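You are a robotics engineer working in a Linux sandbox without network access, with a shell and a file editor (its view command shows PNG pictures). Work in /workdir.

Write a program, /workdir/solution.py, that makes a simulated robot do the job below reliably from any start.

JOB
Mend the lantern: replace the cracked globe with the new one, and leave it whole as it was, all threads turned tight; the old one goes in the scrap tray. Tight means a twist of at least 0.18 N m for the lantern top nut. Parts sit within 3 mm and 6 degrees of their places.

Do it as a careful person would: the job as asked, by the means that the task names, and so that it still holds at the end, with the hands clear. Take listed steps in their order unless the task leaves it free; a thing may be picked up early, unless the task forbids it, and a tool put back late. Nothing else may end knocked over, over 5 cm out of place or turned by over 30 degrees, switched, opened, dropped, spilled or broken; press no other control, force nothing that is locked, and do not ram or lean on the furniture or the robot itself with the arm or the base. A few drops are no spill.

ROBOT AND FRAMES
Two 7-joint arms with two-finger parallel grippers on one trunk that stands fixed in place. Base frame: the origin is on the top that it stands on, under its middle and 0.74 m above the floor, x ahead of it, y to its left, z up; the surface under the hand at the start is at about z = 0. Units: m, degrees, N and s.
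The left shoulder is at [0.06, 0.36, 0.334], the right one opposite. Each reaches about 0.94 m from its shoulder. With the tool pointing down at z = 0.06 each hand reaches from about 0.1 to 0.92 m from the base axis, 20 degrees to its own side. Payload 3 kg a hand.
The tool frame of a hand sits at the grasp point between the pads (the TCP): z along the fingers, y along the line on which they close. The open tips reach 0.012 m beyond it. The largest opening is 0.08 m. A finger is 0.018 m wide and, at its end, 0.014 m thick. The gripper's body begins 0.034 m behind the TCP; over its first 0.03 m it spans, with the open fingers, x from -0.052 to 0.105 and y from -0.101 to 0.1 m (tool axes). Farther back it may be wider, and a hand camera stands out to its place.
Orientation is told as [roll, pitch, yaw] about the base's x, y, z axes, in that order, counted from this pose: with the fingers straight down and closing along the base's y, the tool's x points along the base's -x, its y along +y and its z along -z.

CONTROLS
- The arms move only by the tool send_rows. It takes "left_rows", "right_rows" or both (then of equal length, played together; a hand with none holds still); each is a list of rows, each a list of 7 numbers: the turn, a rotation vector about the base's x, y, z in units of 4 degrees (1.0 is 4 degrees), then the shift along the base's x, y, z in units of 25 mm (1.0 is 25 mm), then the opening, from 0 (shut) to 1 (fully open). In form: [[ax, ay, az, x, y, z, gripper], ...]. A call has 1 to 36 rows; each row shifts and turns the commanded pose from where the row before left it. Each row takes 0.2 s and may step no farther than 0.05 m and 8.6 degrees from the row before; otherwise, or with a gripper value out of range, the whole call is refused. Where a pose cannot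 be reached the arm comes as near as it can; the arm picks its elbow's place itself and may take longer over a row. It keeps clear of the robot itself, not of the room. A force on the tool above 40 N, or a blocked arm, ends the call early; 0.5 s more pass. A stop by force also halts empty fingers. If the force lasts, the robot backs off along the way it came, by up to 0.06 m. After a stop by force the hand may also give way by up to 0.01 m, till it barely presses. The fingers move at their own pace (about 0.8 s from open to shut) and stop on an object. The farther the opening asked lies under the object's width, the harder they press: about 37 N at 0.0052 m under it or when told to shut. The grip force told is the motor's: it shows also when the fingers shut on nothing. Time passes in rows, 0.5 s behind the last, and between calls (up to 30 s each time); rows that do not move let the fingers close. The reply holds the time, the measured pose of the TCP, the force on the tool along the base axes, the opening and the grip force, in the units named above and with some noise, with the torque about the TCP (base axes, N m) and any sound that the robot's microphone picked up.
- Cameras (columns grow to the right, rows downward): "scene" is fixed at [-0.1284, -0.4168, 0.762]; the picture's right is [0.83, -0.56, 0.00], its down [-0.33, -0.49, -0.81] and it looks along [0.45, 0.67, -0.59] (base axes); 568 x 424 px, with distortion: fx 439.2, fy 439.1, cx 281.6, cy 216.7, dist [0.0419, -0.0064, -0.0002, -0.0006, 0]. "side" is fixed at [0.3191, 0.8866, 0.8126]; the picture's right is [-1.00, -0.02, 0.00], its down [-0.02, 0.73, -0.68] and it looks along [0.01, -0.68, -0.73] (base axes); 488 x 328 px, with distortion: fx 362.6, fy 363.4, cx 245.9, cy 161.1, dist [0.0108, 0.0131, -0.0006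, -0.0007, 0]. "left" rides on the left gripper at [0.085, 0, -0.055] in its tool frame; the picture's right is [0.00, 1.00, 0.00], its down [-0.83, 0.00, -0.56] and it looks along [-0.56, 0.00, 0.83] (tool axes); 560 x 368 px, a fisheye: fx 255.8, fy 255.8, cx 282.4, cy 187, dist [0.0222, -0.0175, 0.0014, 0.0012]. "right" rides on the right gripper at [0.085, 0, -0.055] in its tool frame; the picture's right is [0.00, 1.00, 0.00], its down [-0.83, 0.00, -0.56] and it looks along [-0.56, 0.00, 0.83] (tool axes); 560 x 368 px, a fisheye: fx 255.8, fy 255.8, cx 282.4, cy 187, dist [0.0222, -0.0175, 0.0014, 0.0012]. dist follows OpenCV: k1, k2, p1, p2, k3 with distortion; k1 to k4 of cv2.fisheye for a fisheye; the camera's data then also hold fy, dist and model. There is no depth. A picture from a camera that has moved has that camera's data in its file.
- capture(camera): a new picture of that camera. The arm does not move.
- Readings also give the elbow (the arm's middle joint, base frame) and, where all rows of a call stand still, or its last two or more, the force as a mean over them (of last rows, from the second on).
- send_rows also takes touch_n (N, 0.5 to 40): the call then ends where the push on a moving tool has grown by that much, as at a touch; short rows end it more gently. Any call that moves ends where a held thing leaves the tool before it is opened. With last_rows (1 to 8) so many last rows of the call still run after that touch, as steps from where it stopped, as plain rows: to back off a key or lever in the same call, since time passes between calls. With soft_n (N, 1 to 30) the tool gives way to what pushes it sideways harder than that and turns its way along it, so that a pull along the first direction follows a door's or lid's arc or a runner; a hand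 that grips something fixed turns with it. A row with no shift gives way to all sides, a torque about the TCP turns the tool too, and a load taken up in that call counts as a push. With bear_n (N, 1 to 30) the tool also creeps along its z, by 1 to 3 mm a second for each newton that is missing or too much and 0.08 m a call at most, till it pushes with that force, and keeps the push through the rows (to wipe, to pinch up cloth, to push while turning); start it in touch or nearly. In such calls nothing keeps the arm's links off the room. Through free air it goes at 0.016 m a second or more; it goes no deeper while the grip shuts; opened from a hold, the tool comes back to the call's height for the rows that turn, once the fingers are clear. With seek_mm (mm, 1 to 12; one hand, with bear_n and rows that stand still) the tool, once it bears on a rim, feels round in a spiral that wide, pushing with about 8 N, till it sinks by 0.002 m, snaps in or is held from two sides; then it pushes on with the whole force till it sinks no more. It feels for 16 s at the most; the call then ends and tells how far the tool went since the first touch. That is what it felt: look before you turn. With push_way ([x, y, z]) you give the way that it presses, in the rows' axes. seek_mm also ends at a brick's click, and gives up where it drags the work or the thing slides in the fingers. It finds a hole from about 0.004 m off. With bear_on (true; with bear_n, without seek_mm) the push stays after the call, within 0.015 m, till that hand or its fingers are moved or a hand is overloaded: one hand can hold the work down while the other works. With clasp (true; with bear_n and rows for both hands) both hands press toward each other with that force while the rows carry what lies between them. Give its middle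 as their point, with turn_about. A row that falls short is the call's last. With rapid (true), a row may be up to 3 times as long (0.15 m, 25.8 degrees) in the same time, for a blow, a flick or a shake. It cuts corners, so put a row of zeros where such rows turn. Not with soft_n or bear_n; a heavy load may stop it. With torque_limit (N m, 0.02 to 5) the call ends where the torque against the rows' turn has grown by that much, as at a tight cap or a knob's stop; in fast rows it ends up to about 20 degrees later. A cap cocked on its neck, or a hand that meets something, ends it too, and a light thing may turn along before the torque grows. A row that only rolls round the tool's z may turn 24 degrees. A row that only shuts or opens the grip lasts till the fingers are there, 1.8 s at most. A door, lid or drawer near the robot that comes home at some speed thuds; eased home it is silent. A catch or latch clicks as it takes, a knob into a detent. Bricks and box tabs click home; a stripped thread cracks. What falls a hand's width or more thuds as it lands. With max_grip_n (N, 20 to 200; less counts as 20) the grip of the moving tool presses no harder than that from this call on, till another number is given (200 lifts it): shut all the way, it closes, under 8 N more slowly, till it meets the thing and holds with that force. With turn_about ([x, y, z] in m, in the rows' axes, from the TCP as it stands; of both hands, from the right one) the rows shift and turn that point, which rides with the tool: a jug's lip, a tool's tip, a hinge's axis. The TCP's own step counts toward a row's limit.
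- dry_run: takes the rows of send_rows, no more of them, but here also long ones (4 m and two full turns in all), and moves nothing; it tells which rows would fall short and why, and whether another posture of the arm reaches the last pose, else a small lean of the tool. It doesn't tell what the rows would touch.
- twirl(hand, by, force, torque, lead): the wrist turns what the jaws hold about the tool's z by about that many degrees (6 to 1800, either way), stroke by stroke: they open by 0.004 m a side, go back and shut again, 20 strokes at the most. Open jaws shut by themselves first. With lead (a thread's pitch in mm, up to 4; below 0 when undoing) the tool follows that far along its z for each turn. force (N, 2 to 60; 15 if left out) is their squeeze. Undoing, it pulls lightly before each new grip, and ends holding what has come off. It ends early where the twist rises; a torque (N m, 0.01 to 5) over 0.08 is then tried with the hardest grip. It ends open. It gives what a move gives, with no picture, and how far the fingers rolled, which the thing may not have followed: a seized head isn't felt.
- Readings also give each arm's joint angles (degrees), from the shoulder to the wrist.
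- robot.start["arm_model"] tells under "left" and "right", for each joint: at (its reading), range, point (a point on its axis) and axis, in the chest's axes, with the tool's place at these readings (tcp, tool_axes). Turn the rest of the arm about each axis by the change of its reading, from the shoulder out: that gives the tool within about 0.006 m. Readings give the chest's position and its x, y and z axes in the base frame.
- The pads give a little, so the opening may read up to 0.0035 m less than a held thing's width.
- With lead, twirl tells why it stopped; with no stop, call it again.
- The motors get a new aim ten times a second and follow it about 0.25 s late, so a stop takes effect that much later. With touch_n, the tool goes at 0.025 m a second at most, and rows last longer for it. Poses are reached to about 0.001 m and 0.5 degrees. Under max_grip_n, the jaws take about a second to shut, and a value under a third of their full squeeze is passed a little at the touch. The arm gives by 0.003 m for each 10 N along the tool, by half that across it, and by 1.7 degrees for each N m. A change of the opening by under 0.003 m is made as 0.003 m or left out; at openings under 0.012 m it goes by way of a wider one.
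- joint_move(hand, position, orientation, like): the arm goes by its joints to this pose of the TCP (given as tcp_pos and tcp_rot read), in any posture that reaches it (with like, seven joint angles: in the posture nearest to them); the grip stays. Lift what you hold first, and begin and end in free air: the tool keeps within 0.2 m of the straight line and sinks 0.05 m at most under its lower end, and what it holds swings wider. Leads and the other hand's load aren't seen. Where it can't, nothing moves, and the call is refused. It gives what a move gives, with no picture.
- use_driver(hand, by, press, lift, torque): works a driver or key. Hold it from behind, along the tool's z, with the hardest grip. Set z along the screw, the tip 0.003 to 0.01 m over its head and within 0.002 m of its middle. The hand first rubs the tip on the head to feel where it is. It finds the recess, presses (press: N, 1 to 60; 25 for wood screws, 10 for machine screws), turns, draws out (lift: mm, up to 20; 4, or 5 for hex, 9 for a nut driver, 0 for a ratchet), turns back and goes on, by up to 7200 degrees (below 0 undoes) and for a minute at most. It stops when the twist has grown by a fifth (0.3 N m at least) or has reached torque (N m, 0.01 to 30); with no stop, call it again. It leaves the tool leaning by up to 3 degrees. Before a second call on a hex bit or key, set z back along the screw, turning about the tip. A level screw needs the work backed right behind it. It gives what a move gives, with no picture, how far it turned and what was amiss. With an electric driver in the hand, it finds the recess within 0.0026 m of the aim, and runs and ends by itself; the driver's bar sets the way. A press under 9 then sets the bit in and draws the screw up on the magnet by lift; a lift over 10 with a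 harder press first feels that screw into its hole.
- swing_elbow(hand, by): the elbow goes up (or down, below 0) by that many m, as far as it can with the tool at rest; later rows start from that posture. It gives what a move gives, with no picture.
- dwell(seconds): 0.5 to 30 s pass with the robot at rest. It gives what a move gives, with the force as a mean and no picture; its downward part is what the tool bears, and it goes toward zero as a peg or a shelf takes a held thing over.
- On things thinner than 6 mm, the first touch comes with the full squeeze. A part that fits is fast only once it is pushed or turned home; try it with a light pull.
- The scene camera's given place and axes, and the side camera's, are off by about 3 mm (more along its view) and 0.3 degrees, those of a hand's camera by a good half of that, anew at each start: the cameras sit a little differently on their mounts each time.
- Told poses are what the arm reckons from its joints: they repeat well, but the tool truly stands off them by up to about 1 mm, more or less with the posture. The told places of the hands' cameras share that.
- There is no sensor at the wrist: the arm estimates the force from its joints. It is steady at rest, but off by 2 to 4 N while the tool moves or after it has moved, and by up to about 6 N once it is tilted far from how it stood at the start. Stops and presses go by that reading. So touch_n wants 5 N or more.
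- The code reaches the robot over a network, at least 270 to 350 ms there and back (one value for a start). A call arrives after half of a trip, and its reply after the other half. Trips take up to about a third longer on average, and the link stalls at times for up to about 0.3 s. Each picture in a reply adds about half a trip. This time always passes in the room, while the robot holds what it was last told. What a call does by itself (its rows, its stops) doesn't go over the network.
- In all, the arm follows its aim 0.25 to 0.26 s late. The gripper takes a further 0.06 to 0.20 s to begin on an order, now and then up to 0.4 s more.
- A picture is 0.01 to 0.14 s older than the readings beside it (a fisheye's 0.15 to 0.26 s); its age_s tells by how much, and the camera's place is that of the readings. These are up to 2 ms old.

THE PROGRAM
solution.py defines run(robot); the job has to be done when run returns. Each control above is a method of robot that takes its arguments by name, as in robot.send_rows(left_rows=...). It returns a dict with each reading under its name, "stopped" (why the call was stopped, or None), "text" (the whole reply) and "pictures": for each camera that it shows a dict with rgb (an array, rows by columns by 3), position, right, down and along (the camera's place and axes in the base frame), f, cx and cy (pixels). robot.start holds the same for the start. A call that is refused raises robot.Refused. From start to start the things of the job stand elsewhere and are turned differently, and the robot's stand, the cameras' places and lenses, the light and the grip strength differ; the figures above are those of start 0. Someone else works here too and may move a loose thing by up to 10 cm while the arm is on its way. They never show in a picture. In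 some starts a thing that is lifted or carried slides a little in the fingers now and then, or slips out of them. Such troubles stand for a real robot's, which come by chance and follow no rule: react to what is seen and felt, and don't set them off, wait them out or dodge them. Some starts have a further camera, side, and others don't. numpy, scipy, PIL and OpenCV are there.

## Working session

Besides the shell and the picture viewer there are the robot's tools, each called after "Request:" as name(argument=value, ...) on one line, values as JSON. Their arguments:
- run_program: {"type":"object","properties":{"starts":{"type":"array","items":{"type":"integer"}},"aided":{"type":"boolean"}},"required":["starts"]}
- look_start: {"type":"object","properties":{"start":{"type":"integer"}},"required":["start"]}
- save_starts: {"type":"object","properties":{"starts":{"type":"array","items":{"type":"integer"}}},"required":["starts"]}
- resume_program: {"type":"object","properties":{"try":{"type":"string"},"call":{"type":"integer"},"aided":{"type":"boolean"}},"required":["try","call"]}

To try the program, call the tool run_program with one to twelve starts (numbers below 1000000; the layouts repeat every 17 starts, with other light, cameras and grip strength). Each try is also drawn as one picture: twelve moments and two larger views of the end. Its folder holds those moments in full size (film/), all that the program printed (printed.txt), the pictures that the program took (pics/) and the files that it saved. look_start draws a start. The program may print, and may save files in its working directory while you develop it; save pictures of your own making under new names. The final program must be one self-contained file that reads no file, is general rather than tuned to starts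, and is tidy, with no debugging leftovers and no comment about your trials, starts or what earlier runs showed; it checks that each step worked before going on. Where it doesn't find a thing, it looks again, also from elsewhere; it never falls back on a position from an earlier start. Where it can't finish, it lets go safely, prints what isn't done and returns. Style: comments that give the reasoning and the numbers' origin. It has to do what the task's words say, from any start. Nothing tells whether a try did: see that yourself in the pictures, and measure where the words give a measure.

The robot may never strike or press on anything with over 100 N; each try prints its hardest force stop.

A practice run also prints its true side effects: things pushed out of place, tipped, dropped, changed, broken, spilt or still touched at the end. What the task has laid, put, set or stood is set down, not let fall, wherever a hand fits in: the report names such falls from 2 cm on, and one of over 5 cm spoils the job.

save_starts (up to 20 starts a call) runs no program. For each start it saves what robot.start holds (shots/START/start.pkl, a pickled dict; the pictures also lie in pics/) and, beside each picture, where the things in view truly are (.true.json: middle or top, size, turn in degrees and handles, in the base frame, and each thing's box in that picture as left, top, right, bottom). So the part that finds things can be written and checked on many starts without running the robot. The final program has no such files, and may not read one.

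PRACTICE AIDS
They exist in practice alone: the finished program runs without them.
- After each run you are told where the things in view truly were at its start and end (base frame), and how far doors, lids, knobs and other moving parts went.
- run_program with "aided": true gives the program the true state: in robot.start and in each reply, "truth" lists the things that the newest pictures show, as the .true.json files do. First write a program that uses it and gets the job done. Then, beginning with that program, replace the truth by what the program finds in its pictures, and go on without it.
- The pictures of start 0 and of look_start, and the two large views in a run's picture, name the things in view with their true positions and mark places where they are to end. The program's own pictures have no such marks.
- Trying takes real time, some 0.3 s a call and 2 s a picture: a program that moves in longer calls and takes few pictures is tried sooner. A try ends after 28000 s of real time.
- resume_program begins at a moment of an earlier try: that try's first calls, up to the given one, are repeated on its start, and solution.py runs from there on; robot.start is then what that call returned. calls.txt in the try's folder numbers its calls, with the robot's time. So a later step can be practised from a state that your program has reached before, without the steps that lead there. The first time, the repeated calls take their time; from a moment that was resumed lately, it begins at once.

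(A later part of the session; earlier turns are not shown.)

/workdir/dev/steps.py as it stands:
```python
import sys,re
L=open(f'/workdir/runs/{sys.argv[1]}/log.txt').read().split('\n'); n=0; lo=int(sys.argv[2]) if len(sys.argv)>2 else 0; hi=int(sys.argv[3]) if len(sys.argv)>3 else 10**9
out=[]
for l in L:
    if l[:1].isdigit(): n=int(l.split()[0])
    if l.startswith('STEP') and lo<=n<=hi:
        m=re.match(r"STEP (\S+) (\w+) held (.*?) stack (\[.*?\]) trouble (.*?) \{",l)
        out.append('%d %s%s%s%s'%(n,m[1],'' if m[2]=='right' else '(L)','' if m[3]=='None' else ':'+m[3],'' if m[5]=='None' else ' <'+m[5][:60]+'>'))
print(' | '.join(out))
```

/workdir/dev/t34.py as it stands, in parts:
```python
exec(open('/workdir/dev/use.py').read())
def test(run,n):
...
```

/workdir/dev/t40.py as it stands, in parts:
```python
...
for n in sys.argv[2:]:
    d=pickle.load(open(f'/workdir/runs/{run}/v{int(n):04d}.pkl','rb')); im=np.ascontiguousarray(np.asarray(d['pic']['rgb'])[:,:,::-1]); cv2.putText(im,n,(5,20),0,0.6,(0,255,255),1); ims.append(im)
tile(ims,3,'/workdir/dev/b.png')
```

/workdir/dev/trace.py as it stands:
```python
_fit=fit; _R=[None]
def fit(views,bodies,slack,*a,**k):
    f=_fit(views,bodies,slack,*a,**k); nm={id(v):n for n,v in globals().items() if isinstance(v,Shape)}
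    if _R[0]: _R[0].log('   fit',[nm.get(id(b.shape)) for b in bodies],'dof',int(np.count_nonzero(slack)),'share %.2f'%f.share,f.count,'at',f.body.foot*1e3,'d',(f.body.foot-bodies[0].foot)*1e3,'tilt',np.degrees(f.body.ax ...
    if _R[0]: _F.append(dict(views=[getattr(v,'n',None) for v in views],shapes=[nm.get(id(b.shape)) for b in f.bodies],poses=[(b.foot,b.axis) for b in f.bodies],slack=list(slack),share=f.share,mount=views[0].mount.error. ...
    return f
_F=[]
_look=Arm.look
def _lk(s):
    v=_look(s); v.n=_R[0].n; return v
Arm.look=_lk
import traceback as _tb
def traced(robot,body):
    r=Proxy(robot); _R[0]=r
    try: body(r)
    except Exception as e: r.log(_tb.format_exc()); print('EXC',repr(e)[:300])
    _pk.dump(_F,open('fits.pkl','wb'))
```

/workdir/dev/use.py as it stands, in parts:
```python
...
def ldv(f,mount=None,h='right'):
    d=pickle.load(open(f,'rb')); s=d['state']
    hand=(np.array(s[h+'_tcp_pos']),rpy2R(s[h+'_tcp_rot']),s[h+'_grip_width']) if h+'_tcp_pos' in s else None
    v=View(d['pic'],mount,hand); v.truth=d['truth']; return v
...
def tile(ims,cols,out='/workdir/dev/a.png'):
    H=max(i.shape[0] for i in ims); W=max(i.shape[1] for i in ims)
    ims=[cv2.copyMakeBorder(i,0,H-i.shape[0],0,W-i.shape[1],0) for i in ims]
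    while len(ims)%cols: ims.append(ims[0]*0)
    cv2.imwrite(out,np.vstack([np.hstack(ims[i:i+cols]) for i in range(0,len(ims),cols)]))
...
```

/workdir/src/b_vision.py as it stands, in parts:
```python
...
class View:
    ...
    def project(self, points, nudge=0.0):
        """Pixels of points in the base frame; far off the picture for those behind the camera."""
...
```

```bash
cd /workdir; for s in 220 223 217 213 222; do echo "== $s"; python3 dev/steps.py 034_start$s | head -1 | cut -c1-900; grep -E "left the tool|passed its limit" runs/034_start$s/log.txt | grep -E '^[0-9]' | sed -E 's/ q \[[^]]*\]//' | cut -c1-200; done; grep capture runs/034_start220/log.txt | awk '$1>250' | sed -E "s/.*^([0-9]+)//" | python3 -c "
import sys,re
for l in sys.stdin:
    print(l.split()[0],*re.findall(r\"'(?:hood|ring)': \([^)]*\)\",l))" | uniq -f1; grep capture runs/034_start223/log.txt | awk '$1>250' | python3 -c "
import sys,re
for l in sys.stdin:
    print(l.split()[0],*re.findall(r\"'(?:hood|cra|tray)': \([^)]*\)\",l))" | uniq -f1 | tail -12
```

```text
== 220
0 survey(L) | 25 calibrate | 61 find_new_globe | 61 take_nut_off | 264 put_aside:nut | 275 pick | 286 put_aside:hood | 289 back_off <Unfinished('the hood slipped out of the fingers')> | 292 search | 350 pick | 361 put_aside:ring | 372 pick | 385 scrap:old globe | 396 pick | 408 seat:new globe | 420 pick | 431 seat:ring | 433 back_off <Unfinished('the ring slipped out of the fingers')> | 436 search | 453 pick | 459 back_off <Unfinished('the ring is not where it was')> | 462 search | 481 pick | 487 back_off <Unfinished('the ring is not where it was')> | 490 search | 509 pick | 515 back_off <Unfinished('the ring is not where it was')> | 518 search | 537 pick | 543 back_off <Unfinished('the ring is not where it was')> | 546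 search | 565 pick
289 t481.0 send_rows r 11  [0.4308, -0.0274, 0.2437] [0.5, -0.1, -3.6] F [0.3, 1.5, -1.7] Mz -0.06 w 0.0 21.8 heard: thud | stopped in row 6 (right hand): the held thing left the tool; the commanded p
433 t700.8 send_rows r 6  [0.5377, -0.1645, 0.2161] [0.0, 0.0, 52.1] F [-0.2, -0.1, -1.7] Mz -0.01 w 0.0 24.3 heard: thud | stopped in row 6 (right hand): the held thing left the tool; the commanded p
== 223
0 survey(L) | 26 calibrate | 64 find_new_globe | 64 take_nut_off | 83 back_off <Unfinished('the hand was stopped: the force on the tool pass> | 86 take_nut_off | 316 put_aside:nut | 329 pick | 341 put_aside:hood | 352 pick | 363 put_aside:ring | 374 pick | 387 scrap:old globe | 398 pick | 426 put_aside:new globe | 438 pick | 450 seat:new globe | 462 pick | 473 seat:ring | 485 pick | 496 seat:hood | 500 back_off <Unfinished('the hood slipped out of the fingers')> | 503 search | 561 back_off <NoWay('the hood is nowhere to be seen')> | 561 change_arms | 567 calibrate(L) | 588 search(L) | 638 back_off(L) <NoWay('the hood is nowhere to be seen')> | 638 change_arms(L) | 644 search | 697 back_off <NoWay('the hood is nowhere to be seen')> | 697 change_arms | 703 search(L) | 755 back_off(L) <NoWay('the hood is nowhere to be seen')> | 755 change_arms(L) | 761 search
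83 t101.8 send_rows r 1  [0.2064, 0.1174, 0.2063] [0.2, -0.2, 31.7] F [-1.2, 0.2, 4.7] Mz -0.04 w 0.0241 36.7 stopped in row 1 (right hand): the force on the tool passed its limit at 40 N (the reading
500 t833.5 send_rows r 14  [0.3576, -0.0731, 0.2455] [-0.2, 0.0, 35.1] F [1.9, -0.3, 1.9] Mz 0.03 w 0.0 27.6 stopped in row 8 (right hand): the held thing left the tool; the commanded pose is now the 
== 217
0 survey(L) | 24 calibrate | 65 find_new_globe | 65 take_nut_off | 84 back_off <Unfinished('the hand was stopped: the force on the tool pass> | 87 take_nut_off | 286 put_aside:nut | 297 pick | 308 back_off <Unfinished('the hood slipped out of the fingers')> | 311 search | 331 pick | 342 put_aside:hood | 347 back_off <Unfinished('the hood slipped out of the fingers')> | 350 search | 370 pick | 381 put_aside:ring | 394 pick | 405 scrap:old globe | 416 pick | 428 seat:new globe | 440 pick | 451 seat:ring | 463 pick | 474 seat:hood | 485 pick | 496 seat:nut | 507 tighten | 721 back_off <Unfinished('the hand was stopped: the force on the tool pass> | 724 tighten | 793 inspect | 807 None
84 t103.2 send_rows r 1  [0.2017, 0.0925, 0.2064] [-0.1, -0.2, 17.5] F [0.6, -0.6, 0.6] Mz 0.02 w 0.024 43.6 stopped in row 1 (right hand): the force on the tool passed its limit at 46 N (the readings
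308 t489.1 send_rows r 10  [0.2022, 0.0938, 0.2439] [-0.3, 0.0, 102.6] F [1.3, 1.4, -0.9] Mz -0.03 w 0.0 33.6 stopped in row 10 (right hand): the held thing left the tool; the commanded pose is now th
347 t537.0 send_rows r 6  [0.5811, -0.1482, 0.056] [0.0, 0.2, -157.6] F [0.4, -0.6, -0.5] Mz 0.15 w 0.0 33.8 heard: thud | stopped in row 6 (right hand): the held thing left the tool; the commanded po
721 t1110.8 send_rows r 1  [0.2036, 0.095, 0.2062] [0.3, 0.0, -12.0] F [-0.1, 0.2, -0.8] Mz -0.02 w 0.024 25.8 stopped in row 1 (right hand): the force on the tool passed its limit at 40 N (the readin
== 213
0 survey(L) | 25 calibrate | 64 find_new_globe | 64 take_nut_off | 82 back_off <Unfinished('the hand was stopped: the force on the tool pass> | 85 take_nut_off | 317 put_aside:nut | 328 pick | 339 put_aside:hood | 350 pick | 361 put_aside:ring | 372 pick | 385 scrap:old globe | 396 pick | 424 put_aside:new globe | 436 pick | 450 seat:new globe | 462 pick | 475 seat:ring | 487 pick | 498 seat:hood | 509 pick | 520 seat:nut | 535 tighten | 784 inspect | 799 None
82 t100.1 send_rows r 1  [0.2762, 0.0808, 0.2062] [0.1, -0.5, 9.5] F [1.2, 0.2, -0.8] Mz -0.12 w 0.024 36.0 stopped in row 1 (right hand): the force on the tool passed its limit at 45 N (the readings 
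== 222
0 survey(L) | 25 calibrate | 64 find_new_globe | 64 take_nut_off | 81 back_off <Unfinished('the hand was stopped: the force on the tool pass> | 84 take_nut_off | 302 put_aside:nut | 313 pick | 324 put_aside:hood | 335 pick | 346 put_aside:ring | 357 pick | 368 scrap:old globe | 379 pick | 391 seat:new globe | 404 pick | 415 seat:ring | 427 pick | 438 seat:hood | 449 pick | 460 seat:nut | 471 tighten | 751 inspect | 766 None
81 t96.4 send_rows r 1  [0.2782, 0.0795, 0.2067] [0.2, 0.0, 1.9] F [-0.8, -0.8, 0.9] Mz 0.08 w 0.0237 43.1 stopped in row 1 (right hand): the force on the tool passed its limit at 40 N (the readings a
capture 'hood': (319, 117, 175, -139, 0)
capture 'hood': (319, 116, 175, -139, 0)
capture 'ring': (319, 116, 152, -139, 0) 'hood': (408, 5, 20, -166, 11)
capture 'ring': (539, -165, 39, -178, 0) 'hood': (408, 5, 20, -166, 11)
capture 'ring': (539, -164, 11, -178, 0) 'hood': (408, 5, 20, -166, 11)
capture 'hood': (408, 5, 20, -166, 11)
capture 'ring': (539, -164, 11, -178, 0) 'hood': (408, 5, 20, -166, 11)
capture 'ring': (539, -163, 11, -177, 0) 'hood': (408, 5, 20, -166, 11)
capture 'ring': (535, -157, 11, -110, 180) 'hood': (408, 5, 20, -166, 11)
612 'hood': (385, -107, 19, -20, 168) 'cra': (309, -89, 39, 170, 0)
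616 'hood': (385, -107, 19, -20, 168) 'cra': (309, -89, 39, 170, 0) 'tray': (339, -91, 15, -63, 0)
624 'hood': (385, -107, 19, -20, 168) 'cra': (309, -89, 39, 170, 0)
638 'hood': (385, -107, 19, -20, 168) 'cra': (309, -89, 39, 170, 0) 'tray': (339, -91, 15, -63, 0)
679 'hood': (385, -107, 19, -20, 168) 'cra': (309, -89, 39, 170, 0)
697 'hood': (385, -107, 19, -20, 168) 'cra': (309, -89, 39, 170, 0) 'tray': (339, -91, 15, -63, 0)
728 'hood': (385, -107, 19, -20, 168) 'cra': (309, -89, 39, 170, 0)
732 'hood': (385, -107, 19, -20, 168) 'cra': (309, -89, 39, 170, 0) 'tray': (339, -91, 15, -63, 0)
740 'hood': (385, -107, 19, -20, 168) 'cra': (309, -89, 39, 170, 0)
755 'hood': (385, -107, 19, -20, 168) 'cra': (309, -89, 39, 170, 0) 'tray': (339, -91, 15, -63, 0)
799 'hood': (385, -107, 19, -20, 168) 'cra': (309, -89, 39, 170, 0)
817 'hood': (385, -107, 19, -20, 168) 'cra': (309, -89, 39, 170, 0) 'tray': (339, -91, 15, -63, 0)
```

```bash
cd /workdir; cat > dev/t45.py <<'E'
exec(open('/workdir/dev/use.py').read())
import sys
# t45.py key run:view ...   crops round a thing's true place
key=sys.argv[1]; ims=[]
for a in sys.argv[2:]:
    run,n=a.split(':'); v=ldv(f'/workdir/runs/{run}/v{int(n):04d}.pkl'); t=[t for k,t in v.truth.items() if key in k][0]
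    c=v.project(np.array(t['centre'])); d=np.linalg.norm(np.array(t['centre'])-v.told_place); h=max(30,int(0.07*256/d))
    im=cv2.getRectSubPix(v.rgb[:,:,::-1].astype(np.uint8),(2*h,2*h),tuple(map(float,c))); im=cv2.resize(im,(380,380),interpolation=cv2.INTER_CUBIC)
    cv2.putText(im,a[4:],(5,20),0,0.6,(0,255,255),1); ims.append(im)
tile(ims,4)
E
grep capture runs/034_start220/log.txt | awk '$1>285{printf $1" "}'; echo; grep capture runs/034_start223/log.txt | awk '$1>495&&$1<565{printf $1" "}'; echo; grep -E '^(28[7-9]|43[2-3]) ' runs/034_start220/log.txt | cut -c1-100;  grep -E '^(49[7-9]|500) ' runs/034_start223/log.txt | cut -c1-100; grep -E '^(7[6-9]|8[0-4]) ' runs/034_start217/log.txt | sed -E 's/ q \[[^]]*\]//' | cut -c1-150;  grep -E '^(7[6-9]|8[0-4]) ' runs/034_start213/log.txt | sed -E 's/ q \[[^]]*\]//' | cut -c1-150
```

```text
297 301 305 309 316 320 324 328 332 338 342 346 350 356 360 367 372 380 384 391 396 403 407 414 420 426 430 441 445 449 453 459 469 473 477 481 487 497 501 505 509 515 525 529 533 537 543 553 557 561 565 571 
511 516 523 528 535 539 543 547 551 555 561 
287 dry every row is in reach
288 dry every row is in reach
289 t481.0 send_rows r 11  [0.4308, -0.0274, 0.2437] [0.5, -0.1, -3.6] F [0.3, 1.5, -1.7] Mz -0.06 w
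432 dry every row is in reach
433 t700.8 send_rows r 6  [0.5377, -0.1645, 0.2161] [0.0, 0.0, 52.1] F [-0.2, -0.1, -1.7] Mz -0.01 w
497 dry every row is in reach
498 t831.0 send_rows r 6  [0.508, -0.2636, 0.2458] [-0.1, 0.2, -2.9] F [-0.6, 0.4, 0.4] Mz -0.03 w 0
499 dry every row is in reach
500 t833.5 send_rows r 14  [0.3576, -0.0731, 0.2455] [-0.2, 0.0, 35.1] F [1.9, -0.3, 1.9] Mz 0.03 w 
76 t94.1 send_rows r 9 {'touch_n': 8} [0.2009, 0.0919, 0.2064] [0.0, 0.0, -17.2] F [1.8, 1.0, -0.3] Mz 0.13 w 0.042 0.0 
77 t95.5 send_rows r 1 {'max_grip_n': 200} [0.201, 0.0922, 0.2063] [0.1, 0.0, -17.2] F [2.3, 3.4, -0.4] Mz 0.11 w 0.024 44.3 
78 t96.9 send_rows r 3  [0.201, 0.0922, 0.2062] [0.1, -0.1, -17.4] F [1.0, -6.2, 22.5] Mz 0.05 w 0.024 44.0 
79 t97.9 send_rows r 1  [0.2016, 0.0929, 0.2063] [0.1, -0.3, -11.4] F [2.5, -5.2, 20.2] Mz -0.22 w 0.024 43.4 
80 t99.0 send_rows r 1  [0.2016, 0.0928, 0.2063] [0.1, -0.3, -4.0] F [3.1, -6.1, 20.9] Mz -0.25 w 0.024 43.9 
81 t100.0 send_rows r 1  [0.2017, 0.0928, 0.2063] [0.1, -0.3, 3.0] F [0.3, -7.0, 22.7] Mz -0.16 w 0.024 43.8 
82 t101.1 send_rows r 1  [0.2017, 0.0927, 0.2063] [0.0, -0.3, 10.4] F [-0.2, -8.4, 23.7] Mz -0.06 w 0.024 44.0 
83 t102.2 send_rows r 1  [0.2018, 0.0926, 0.2063] [0.0, -0.2, 17.4] F [-0.1, -7.5, 21.8] Mz -0.05 w 0.024 44.3 
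84 t103.2 send_rows r 1  [0.2017, 0.0925, 0.2064] [-0.1, -0.2, 17.5] F [0.6, -0.6, 0.6] Mz 0.02 w 0.024 43.6 stopped in row 1 (right hand): the force 
76 t93.8 send_rows r 3  [0.2743, 0.0801, 0.2063] [-0.1, 0.2, -26.3] F [-3.2, -7.7, 22.2] Mz 0.01 w 0.024 35.5 
77 t94.8 send_rows r 1  [0.276, 0.0804, 0.2059] [0.1, -0.1, -19.9] F [2.1, -5.6, 20.6] Mz -0.46 w 0.024 36.0 
78 t95.8 send_rows r 1  [0.276, 0.0806, 0.2059] [0.1, -0.2, -12.6] F [2.4, -8.4, 21.7] Mz -0.33 w 0.024 35.6 
79 t96.8 send_rows r 1  [0.2761, 0.0807, 0.2058] [0.1, -0.2, -5.5] F [1.5, -5.4, 19.3] Mz -0.23 w 0.024 36.1 
80 t98.0 send_rows r 1  [0.2761, 0.0808, 0.2058] [0.1, -0.3, 1.6] F [1.5, -4.6, 19.9] Mz -0.38 w 0.024 36.0 
81 t99.0 send_rows r 1  [0.276, 0.0811, 0.2061] [0.1, -0.4, 8.8] F [3.0, -4.1, 17.1] Mz -0.24 w 0.024 36.2 
82 t100.1 send_rows r 1  [0.2762, 0.0808, 0.2062] [0.1, -0.5, 9.5] F [1.2, 0.2, -0.8] Mz -0.12 w 0.024 36.0 stopped in row 1 (right hand): the force o
83 t101.2 send_rows r 1  [0.2762, 0.0808, 0.2062] [0.1, -0.4, 9.5] F [1.5, 0.5, -1.8] Mz -0.13 w 0.024 35.9 
84 t102.5 send_rows r 1  [0.2762, 0.0807, 0.2061] [0.1, -0.4, 9.5] F [0.8, 0.1, -1.6] Mz -0.07 w 0.04 0.0 
```

```bash
cd /workdir; python3 dev/t45.py hood 034_start220:297 034_start220:305 034_start220:356 034_start220:338 034_start223:511 034_start223:516 034_start223:523 034_start223:528; cp dev/a.png dev/b.png; python3 dev/t45.py ring 034_start220:441 034_start220:445 034_start220:459 034_start220:487 034_start220:515 034_start220:543 034_start220:426 034_start220:367
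```

```text
(no output)
```

View /workdir/dev/b.png

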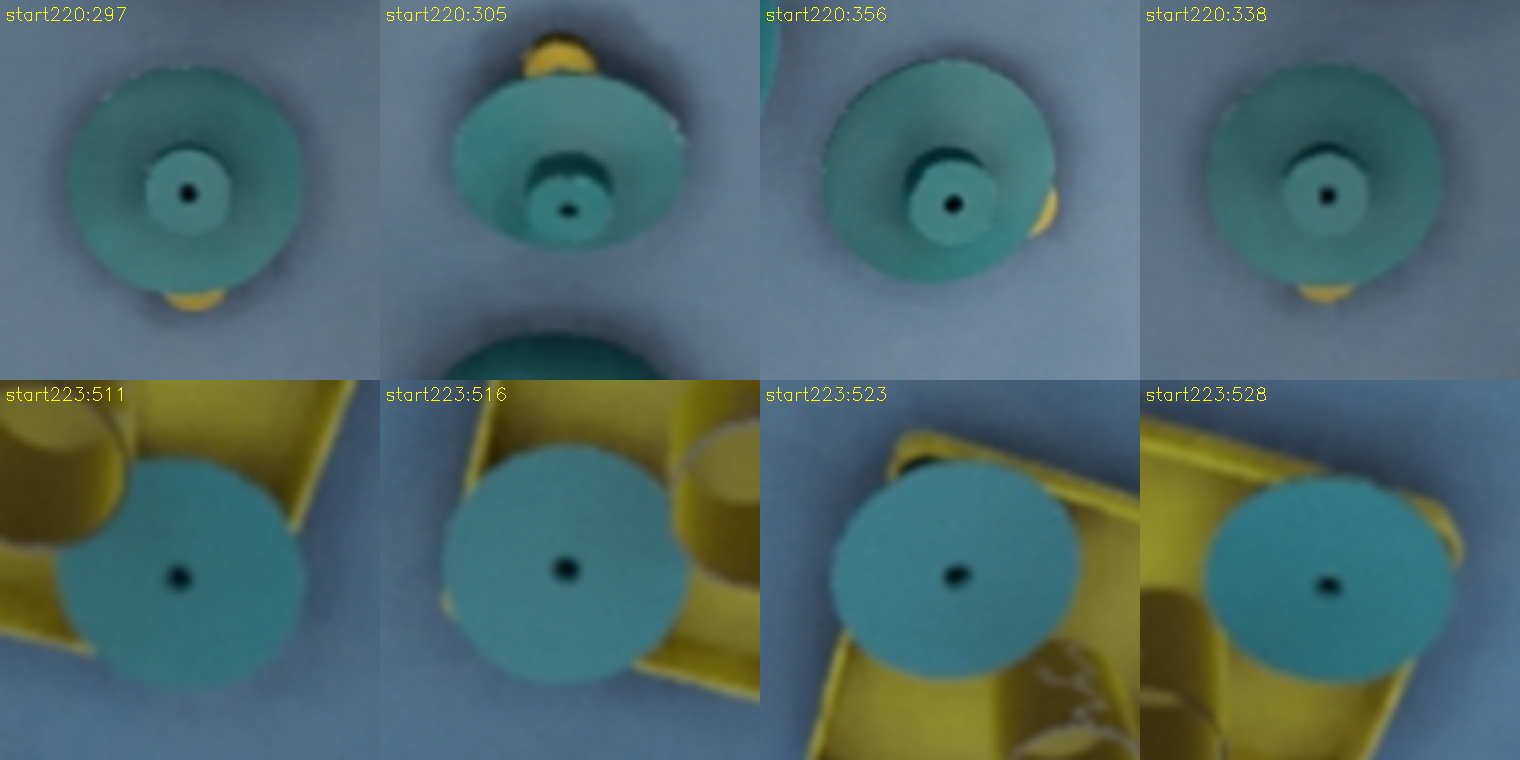

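View /workdir/dev/a.png

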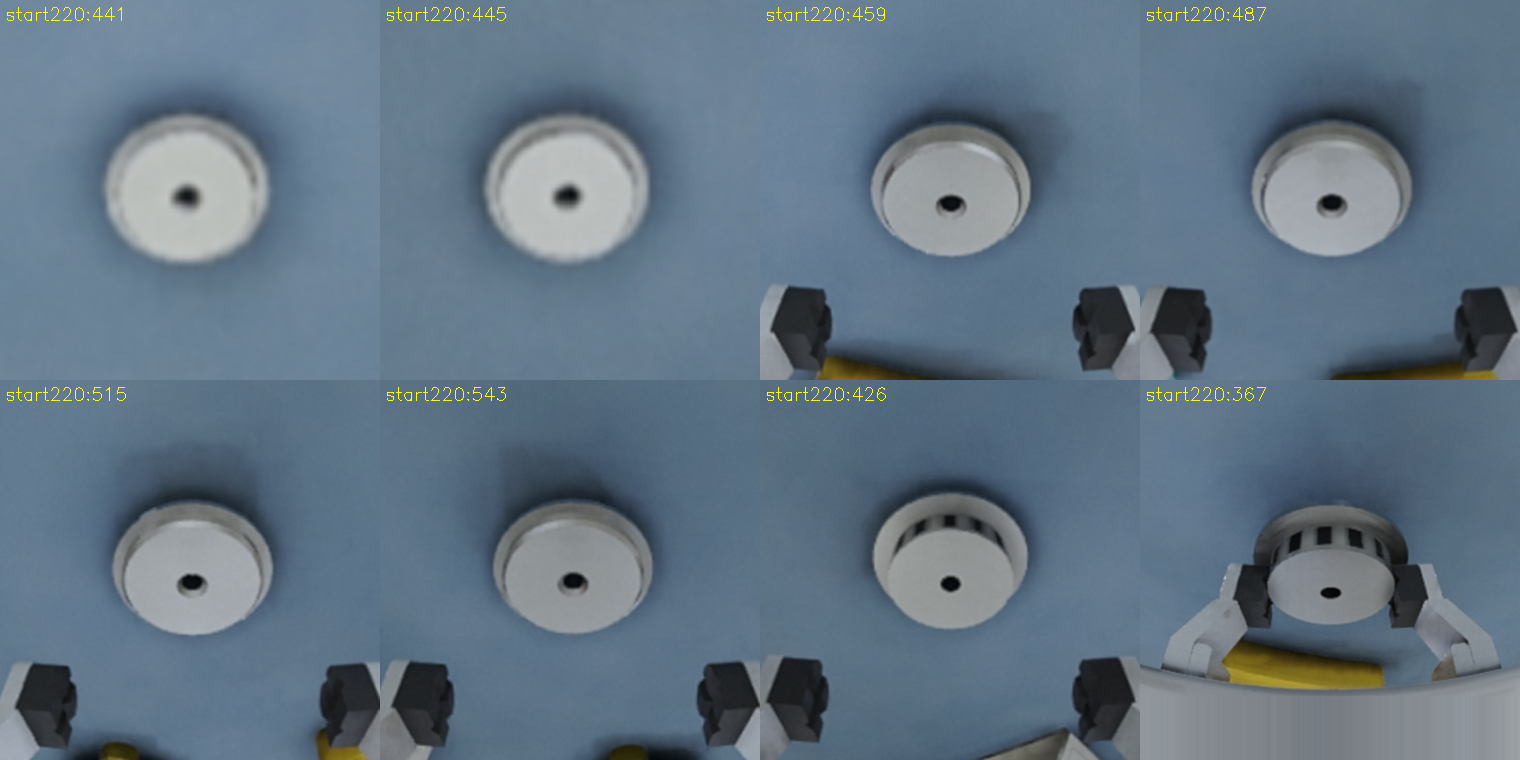

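```bash
cd /workdir; for f in runs/03[0-4]_start*/log.txt; do grep -B2 -E "^[0-9]+ t.*passed its limit" $f | sed -E 's/^([0-9]+) t[0-9.]+ send_rows (.) ([0-9]+) .*\] (\[[^]]*\]) F (\[[^]]*\]) Mz.* q (\[[^]]*\])(.{0,20}).*/\1 \3 \4 F\5 q\6\7/' | sed "s|^|$(echo $f | cut -c6-17) |"; done | head -60; grep -E '^(7[6-9]|8[0-9]) ' runs/034_start219/log.txt | sed -E 's/^([0-9]+) t[0-9.]+ send_rows (.) ([0-9]+) .*\] (\[[^]]*\]) F (\[[^]]*\]) Mz.* q (\[[^]]*\])(.{0,20}).*/\1 \3 \4 F\5 q\6\7/'
```

```text
031_start93/ 135 1 [-0.1, 0.3, -26.1] F[-1.1, -2.4, 2.8] q[-12, -2, 75, 140, 3, 41, 87] 
031_start93/ 136 3 [-0.4, 0.2, -26.1] F[-4.2, -10.7, 31.8] q[-12, 0, 75, 139, 0, 42, 89] 
031_start93/ 137 31 [-0.5, 0.2, 26.0] F[-3.3, -5.1, 5.6] q[-19, 1, 82, 138, -2, 42, 39] stopped in row 8 (r
034_start213 80 1 [0.1, -0.3, 1.6] F[1.5, -4.6, 19.9] q[14, 2, 50, 138, -2, 41, 64] 
034_start213 81 1 [0.1, -0.4, 8.8] F[3.0, -4.1, 17.1] q[14, 2, 50, 138, -2, 41, 57] 
034_start213 82 1 [0.1, -0.5, 9.5] F[1.2, 0.2, -0.8] q[14, 2, 50, 138, -2, 41, 56] stopped in row 1 (r
034_start217 82 1 [0.0, -0.3, 10.4] F[-0.2, -8.4, 23.7] q[19, -2, 54, 141, 3, 40, 60] 
034_start217 83 1 [0.0, -0.2, 17.4] F[-0.1, -7.5, 21.8] q[19, -2, 54, 141, 3, 40, 53] 
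034_start217 84 1 [-0.1, -0.2, 17.5] F[0.6, -0.6, 0.6] q[19, -2, 54, 141, 3, 40, 53] stopped in row 1 (r
034_start217 --
034_start217 719 1 [0.2, 0.0, 0.7] F[2.2, -2.1, 15.4] q[66, -1, 6, 140, 0, 40, 72] 
034_start217 720 1 [0.2, 0.1, -6.4] F[3.2, -1.7, 16.2] q[66, -1, 6, 140, 0, 40, 79] 
034_start217 721 1 [0.3, 0.0, -12.0] F[-0.1, 0.2, -0.8] q[66, -1, 7, 141, 0, 40, 84] stopped in row 1 (r
034_start222 79 1 [0.2, -0.2, -5.4] F[-3.8, -5.8, 19.7] q[34, 1, 30, 138, -1, 41, 70] 
034_start222 80 1 [0.2, 0.1, 1.2] F[-0.9, -6.1, 18.0] q[33, 1, 30, 138, -1, 41, 63] 
034_start222 81 1 [0.2, 0.0, 1.9] F[-0.8, -0.8, 0.9] q[33, 1, 30, 138, -1, 41, 62] stopped in row 1 (r
034_start223 81 1 [0.2, -0.2, 17.3] F[-3.7, -6.9, 23.1] q[23, 4, 50, 136, -4, 41, 59] 
034_start223 82 1 [0.2, -0.2, 24.5] F[-2.5, -8.2, 24.9] q[22, 4, 51, 136, -4, 41, 52] 
034_start223 83 1 [0.2, -0.2, 31.7] F[-1.2, 0.2, 4.7] q[22, 4, 51, 136, -4, 41, 44] stopped in row 1 (r
76 3 [0.2, -0.1, -18.7] F[3.6, 1.2, -1.0] q[6, 2, 58, 139, -2, 40, 85] 
77 1 [0.2, -0.1, -18.7] F[0.4, -0.5, -1.0] q[6, 2, 58, 139, -2, 40, 85] 
78 1 [0.2, -0.1, -18.7] F[0.5, -0.4, -1.0] q[6, 2, 58, 139, -2, 40, 85] 
79 1 [0.2, -0.1, -18.7] F[0.8, -0.4, -1.6] q[6, 0, 58, 139, -1, 41, 84] 
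80 1 [-0.1, 0.2, -18.7] F[2.2, 1.3, -1.0] q[6, 1, 58, 138, -1, 41, 84] 
81 3 [0.1, 0.0, -18.7] F[0.6, -1.7, 17.1] q[6, 1, 58, 138, -2, 41, 84] 
82 1 [0.3, -0.3, -12.1] F[-1.2, -2.7, 18.4] q[6, 1, 58, 139, -2, 40, 78] 
83 1 [0.2, -0.1, -4.9] F[-1.7, -3.8, 20.8] q[6, 1, 58, 138, -2, 41, 71] 
84 1 [0.1, -0.1, 2.1] F[-1.9, -4.5, 21.3] q[6, 1, 59, 138, -2, 41, 64] 
85 1 [0.2, -0.2, 9.3] F[0.8, -4.7, 19.2] q[6, 1, 59, 138, -2, 41, 56] 
86 1 [0.2, -0.2, 16.6] F[-1.6, -4.2, 18.4] q[6, 1, 59, 139, -2, 41, 49] 
87 1 [0.2, -0.3, 23.4] F[-1.5, -2.7, 19.3] q[5, 1, 59, 139, -2, 40, 42] 
88 1 [0.2, -0.3, 30.5] F[-3.2, -4.1, 19.3] q[5, 1, 59, 139, -2, 40, 35] 
89 1 [0.0, -0.2, 37.5] F[-3.2, -4.9, 22.4] q[5, 1, 60, 138, -2, 41, 28] 
```

```bash
cd /workdir; wc -l src/*; cat dev/build.sh; ls runs | tail -30
```

```text
  177 src/a_geo.py
  264 src/b_vision.py
  151 src/c_search.py
  217 src/d_arm.py
  194 src/e_bench.py
  203 src/f_sight.py
  209 src/g_hands.py
  135 src/h_nut.py
  142 src/i_job.py
 1692 total
#!/bin/bash
# build.sh            -> final solution ; build.sh x.py -> sources + proxy + experiment
cd /workdir; first=1; : > solution.py
for f in src/[a-y]_*.py; do [ $first = 1 ] || printf '\n\n' >> solution.py; first=0; cat $f >> solution.py; done
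if [ -n "$1" ]; then printf '\n\n' >> solution.py; cat dev/proxy.py dev/trace.py >> solution.py; for x in "$@"; do cat dev/$x >> solution.py; done; fi
python3 -m py_compile solution.py
031_start89
031_start93
031_start94
031_start95
031_start96
032_start204
032_start205
032_start206
032_start207
032_start208
032_start209
032_start210
032_start211
032_start212
032_start94
032_start95
032_start96
033_start205
034_start213
034_start214
034_start215
034_start216
034_start217
034_start218
034_start219
034_start220
034_start221
034_start222
034_start223
034_start224
```

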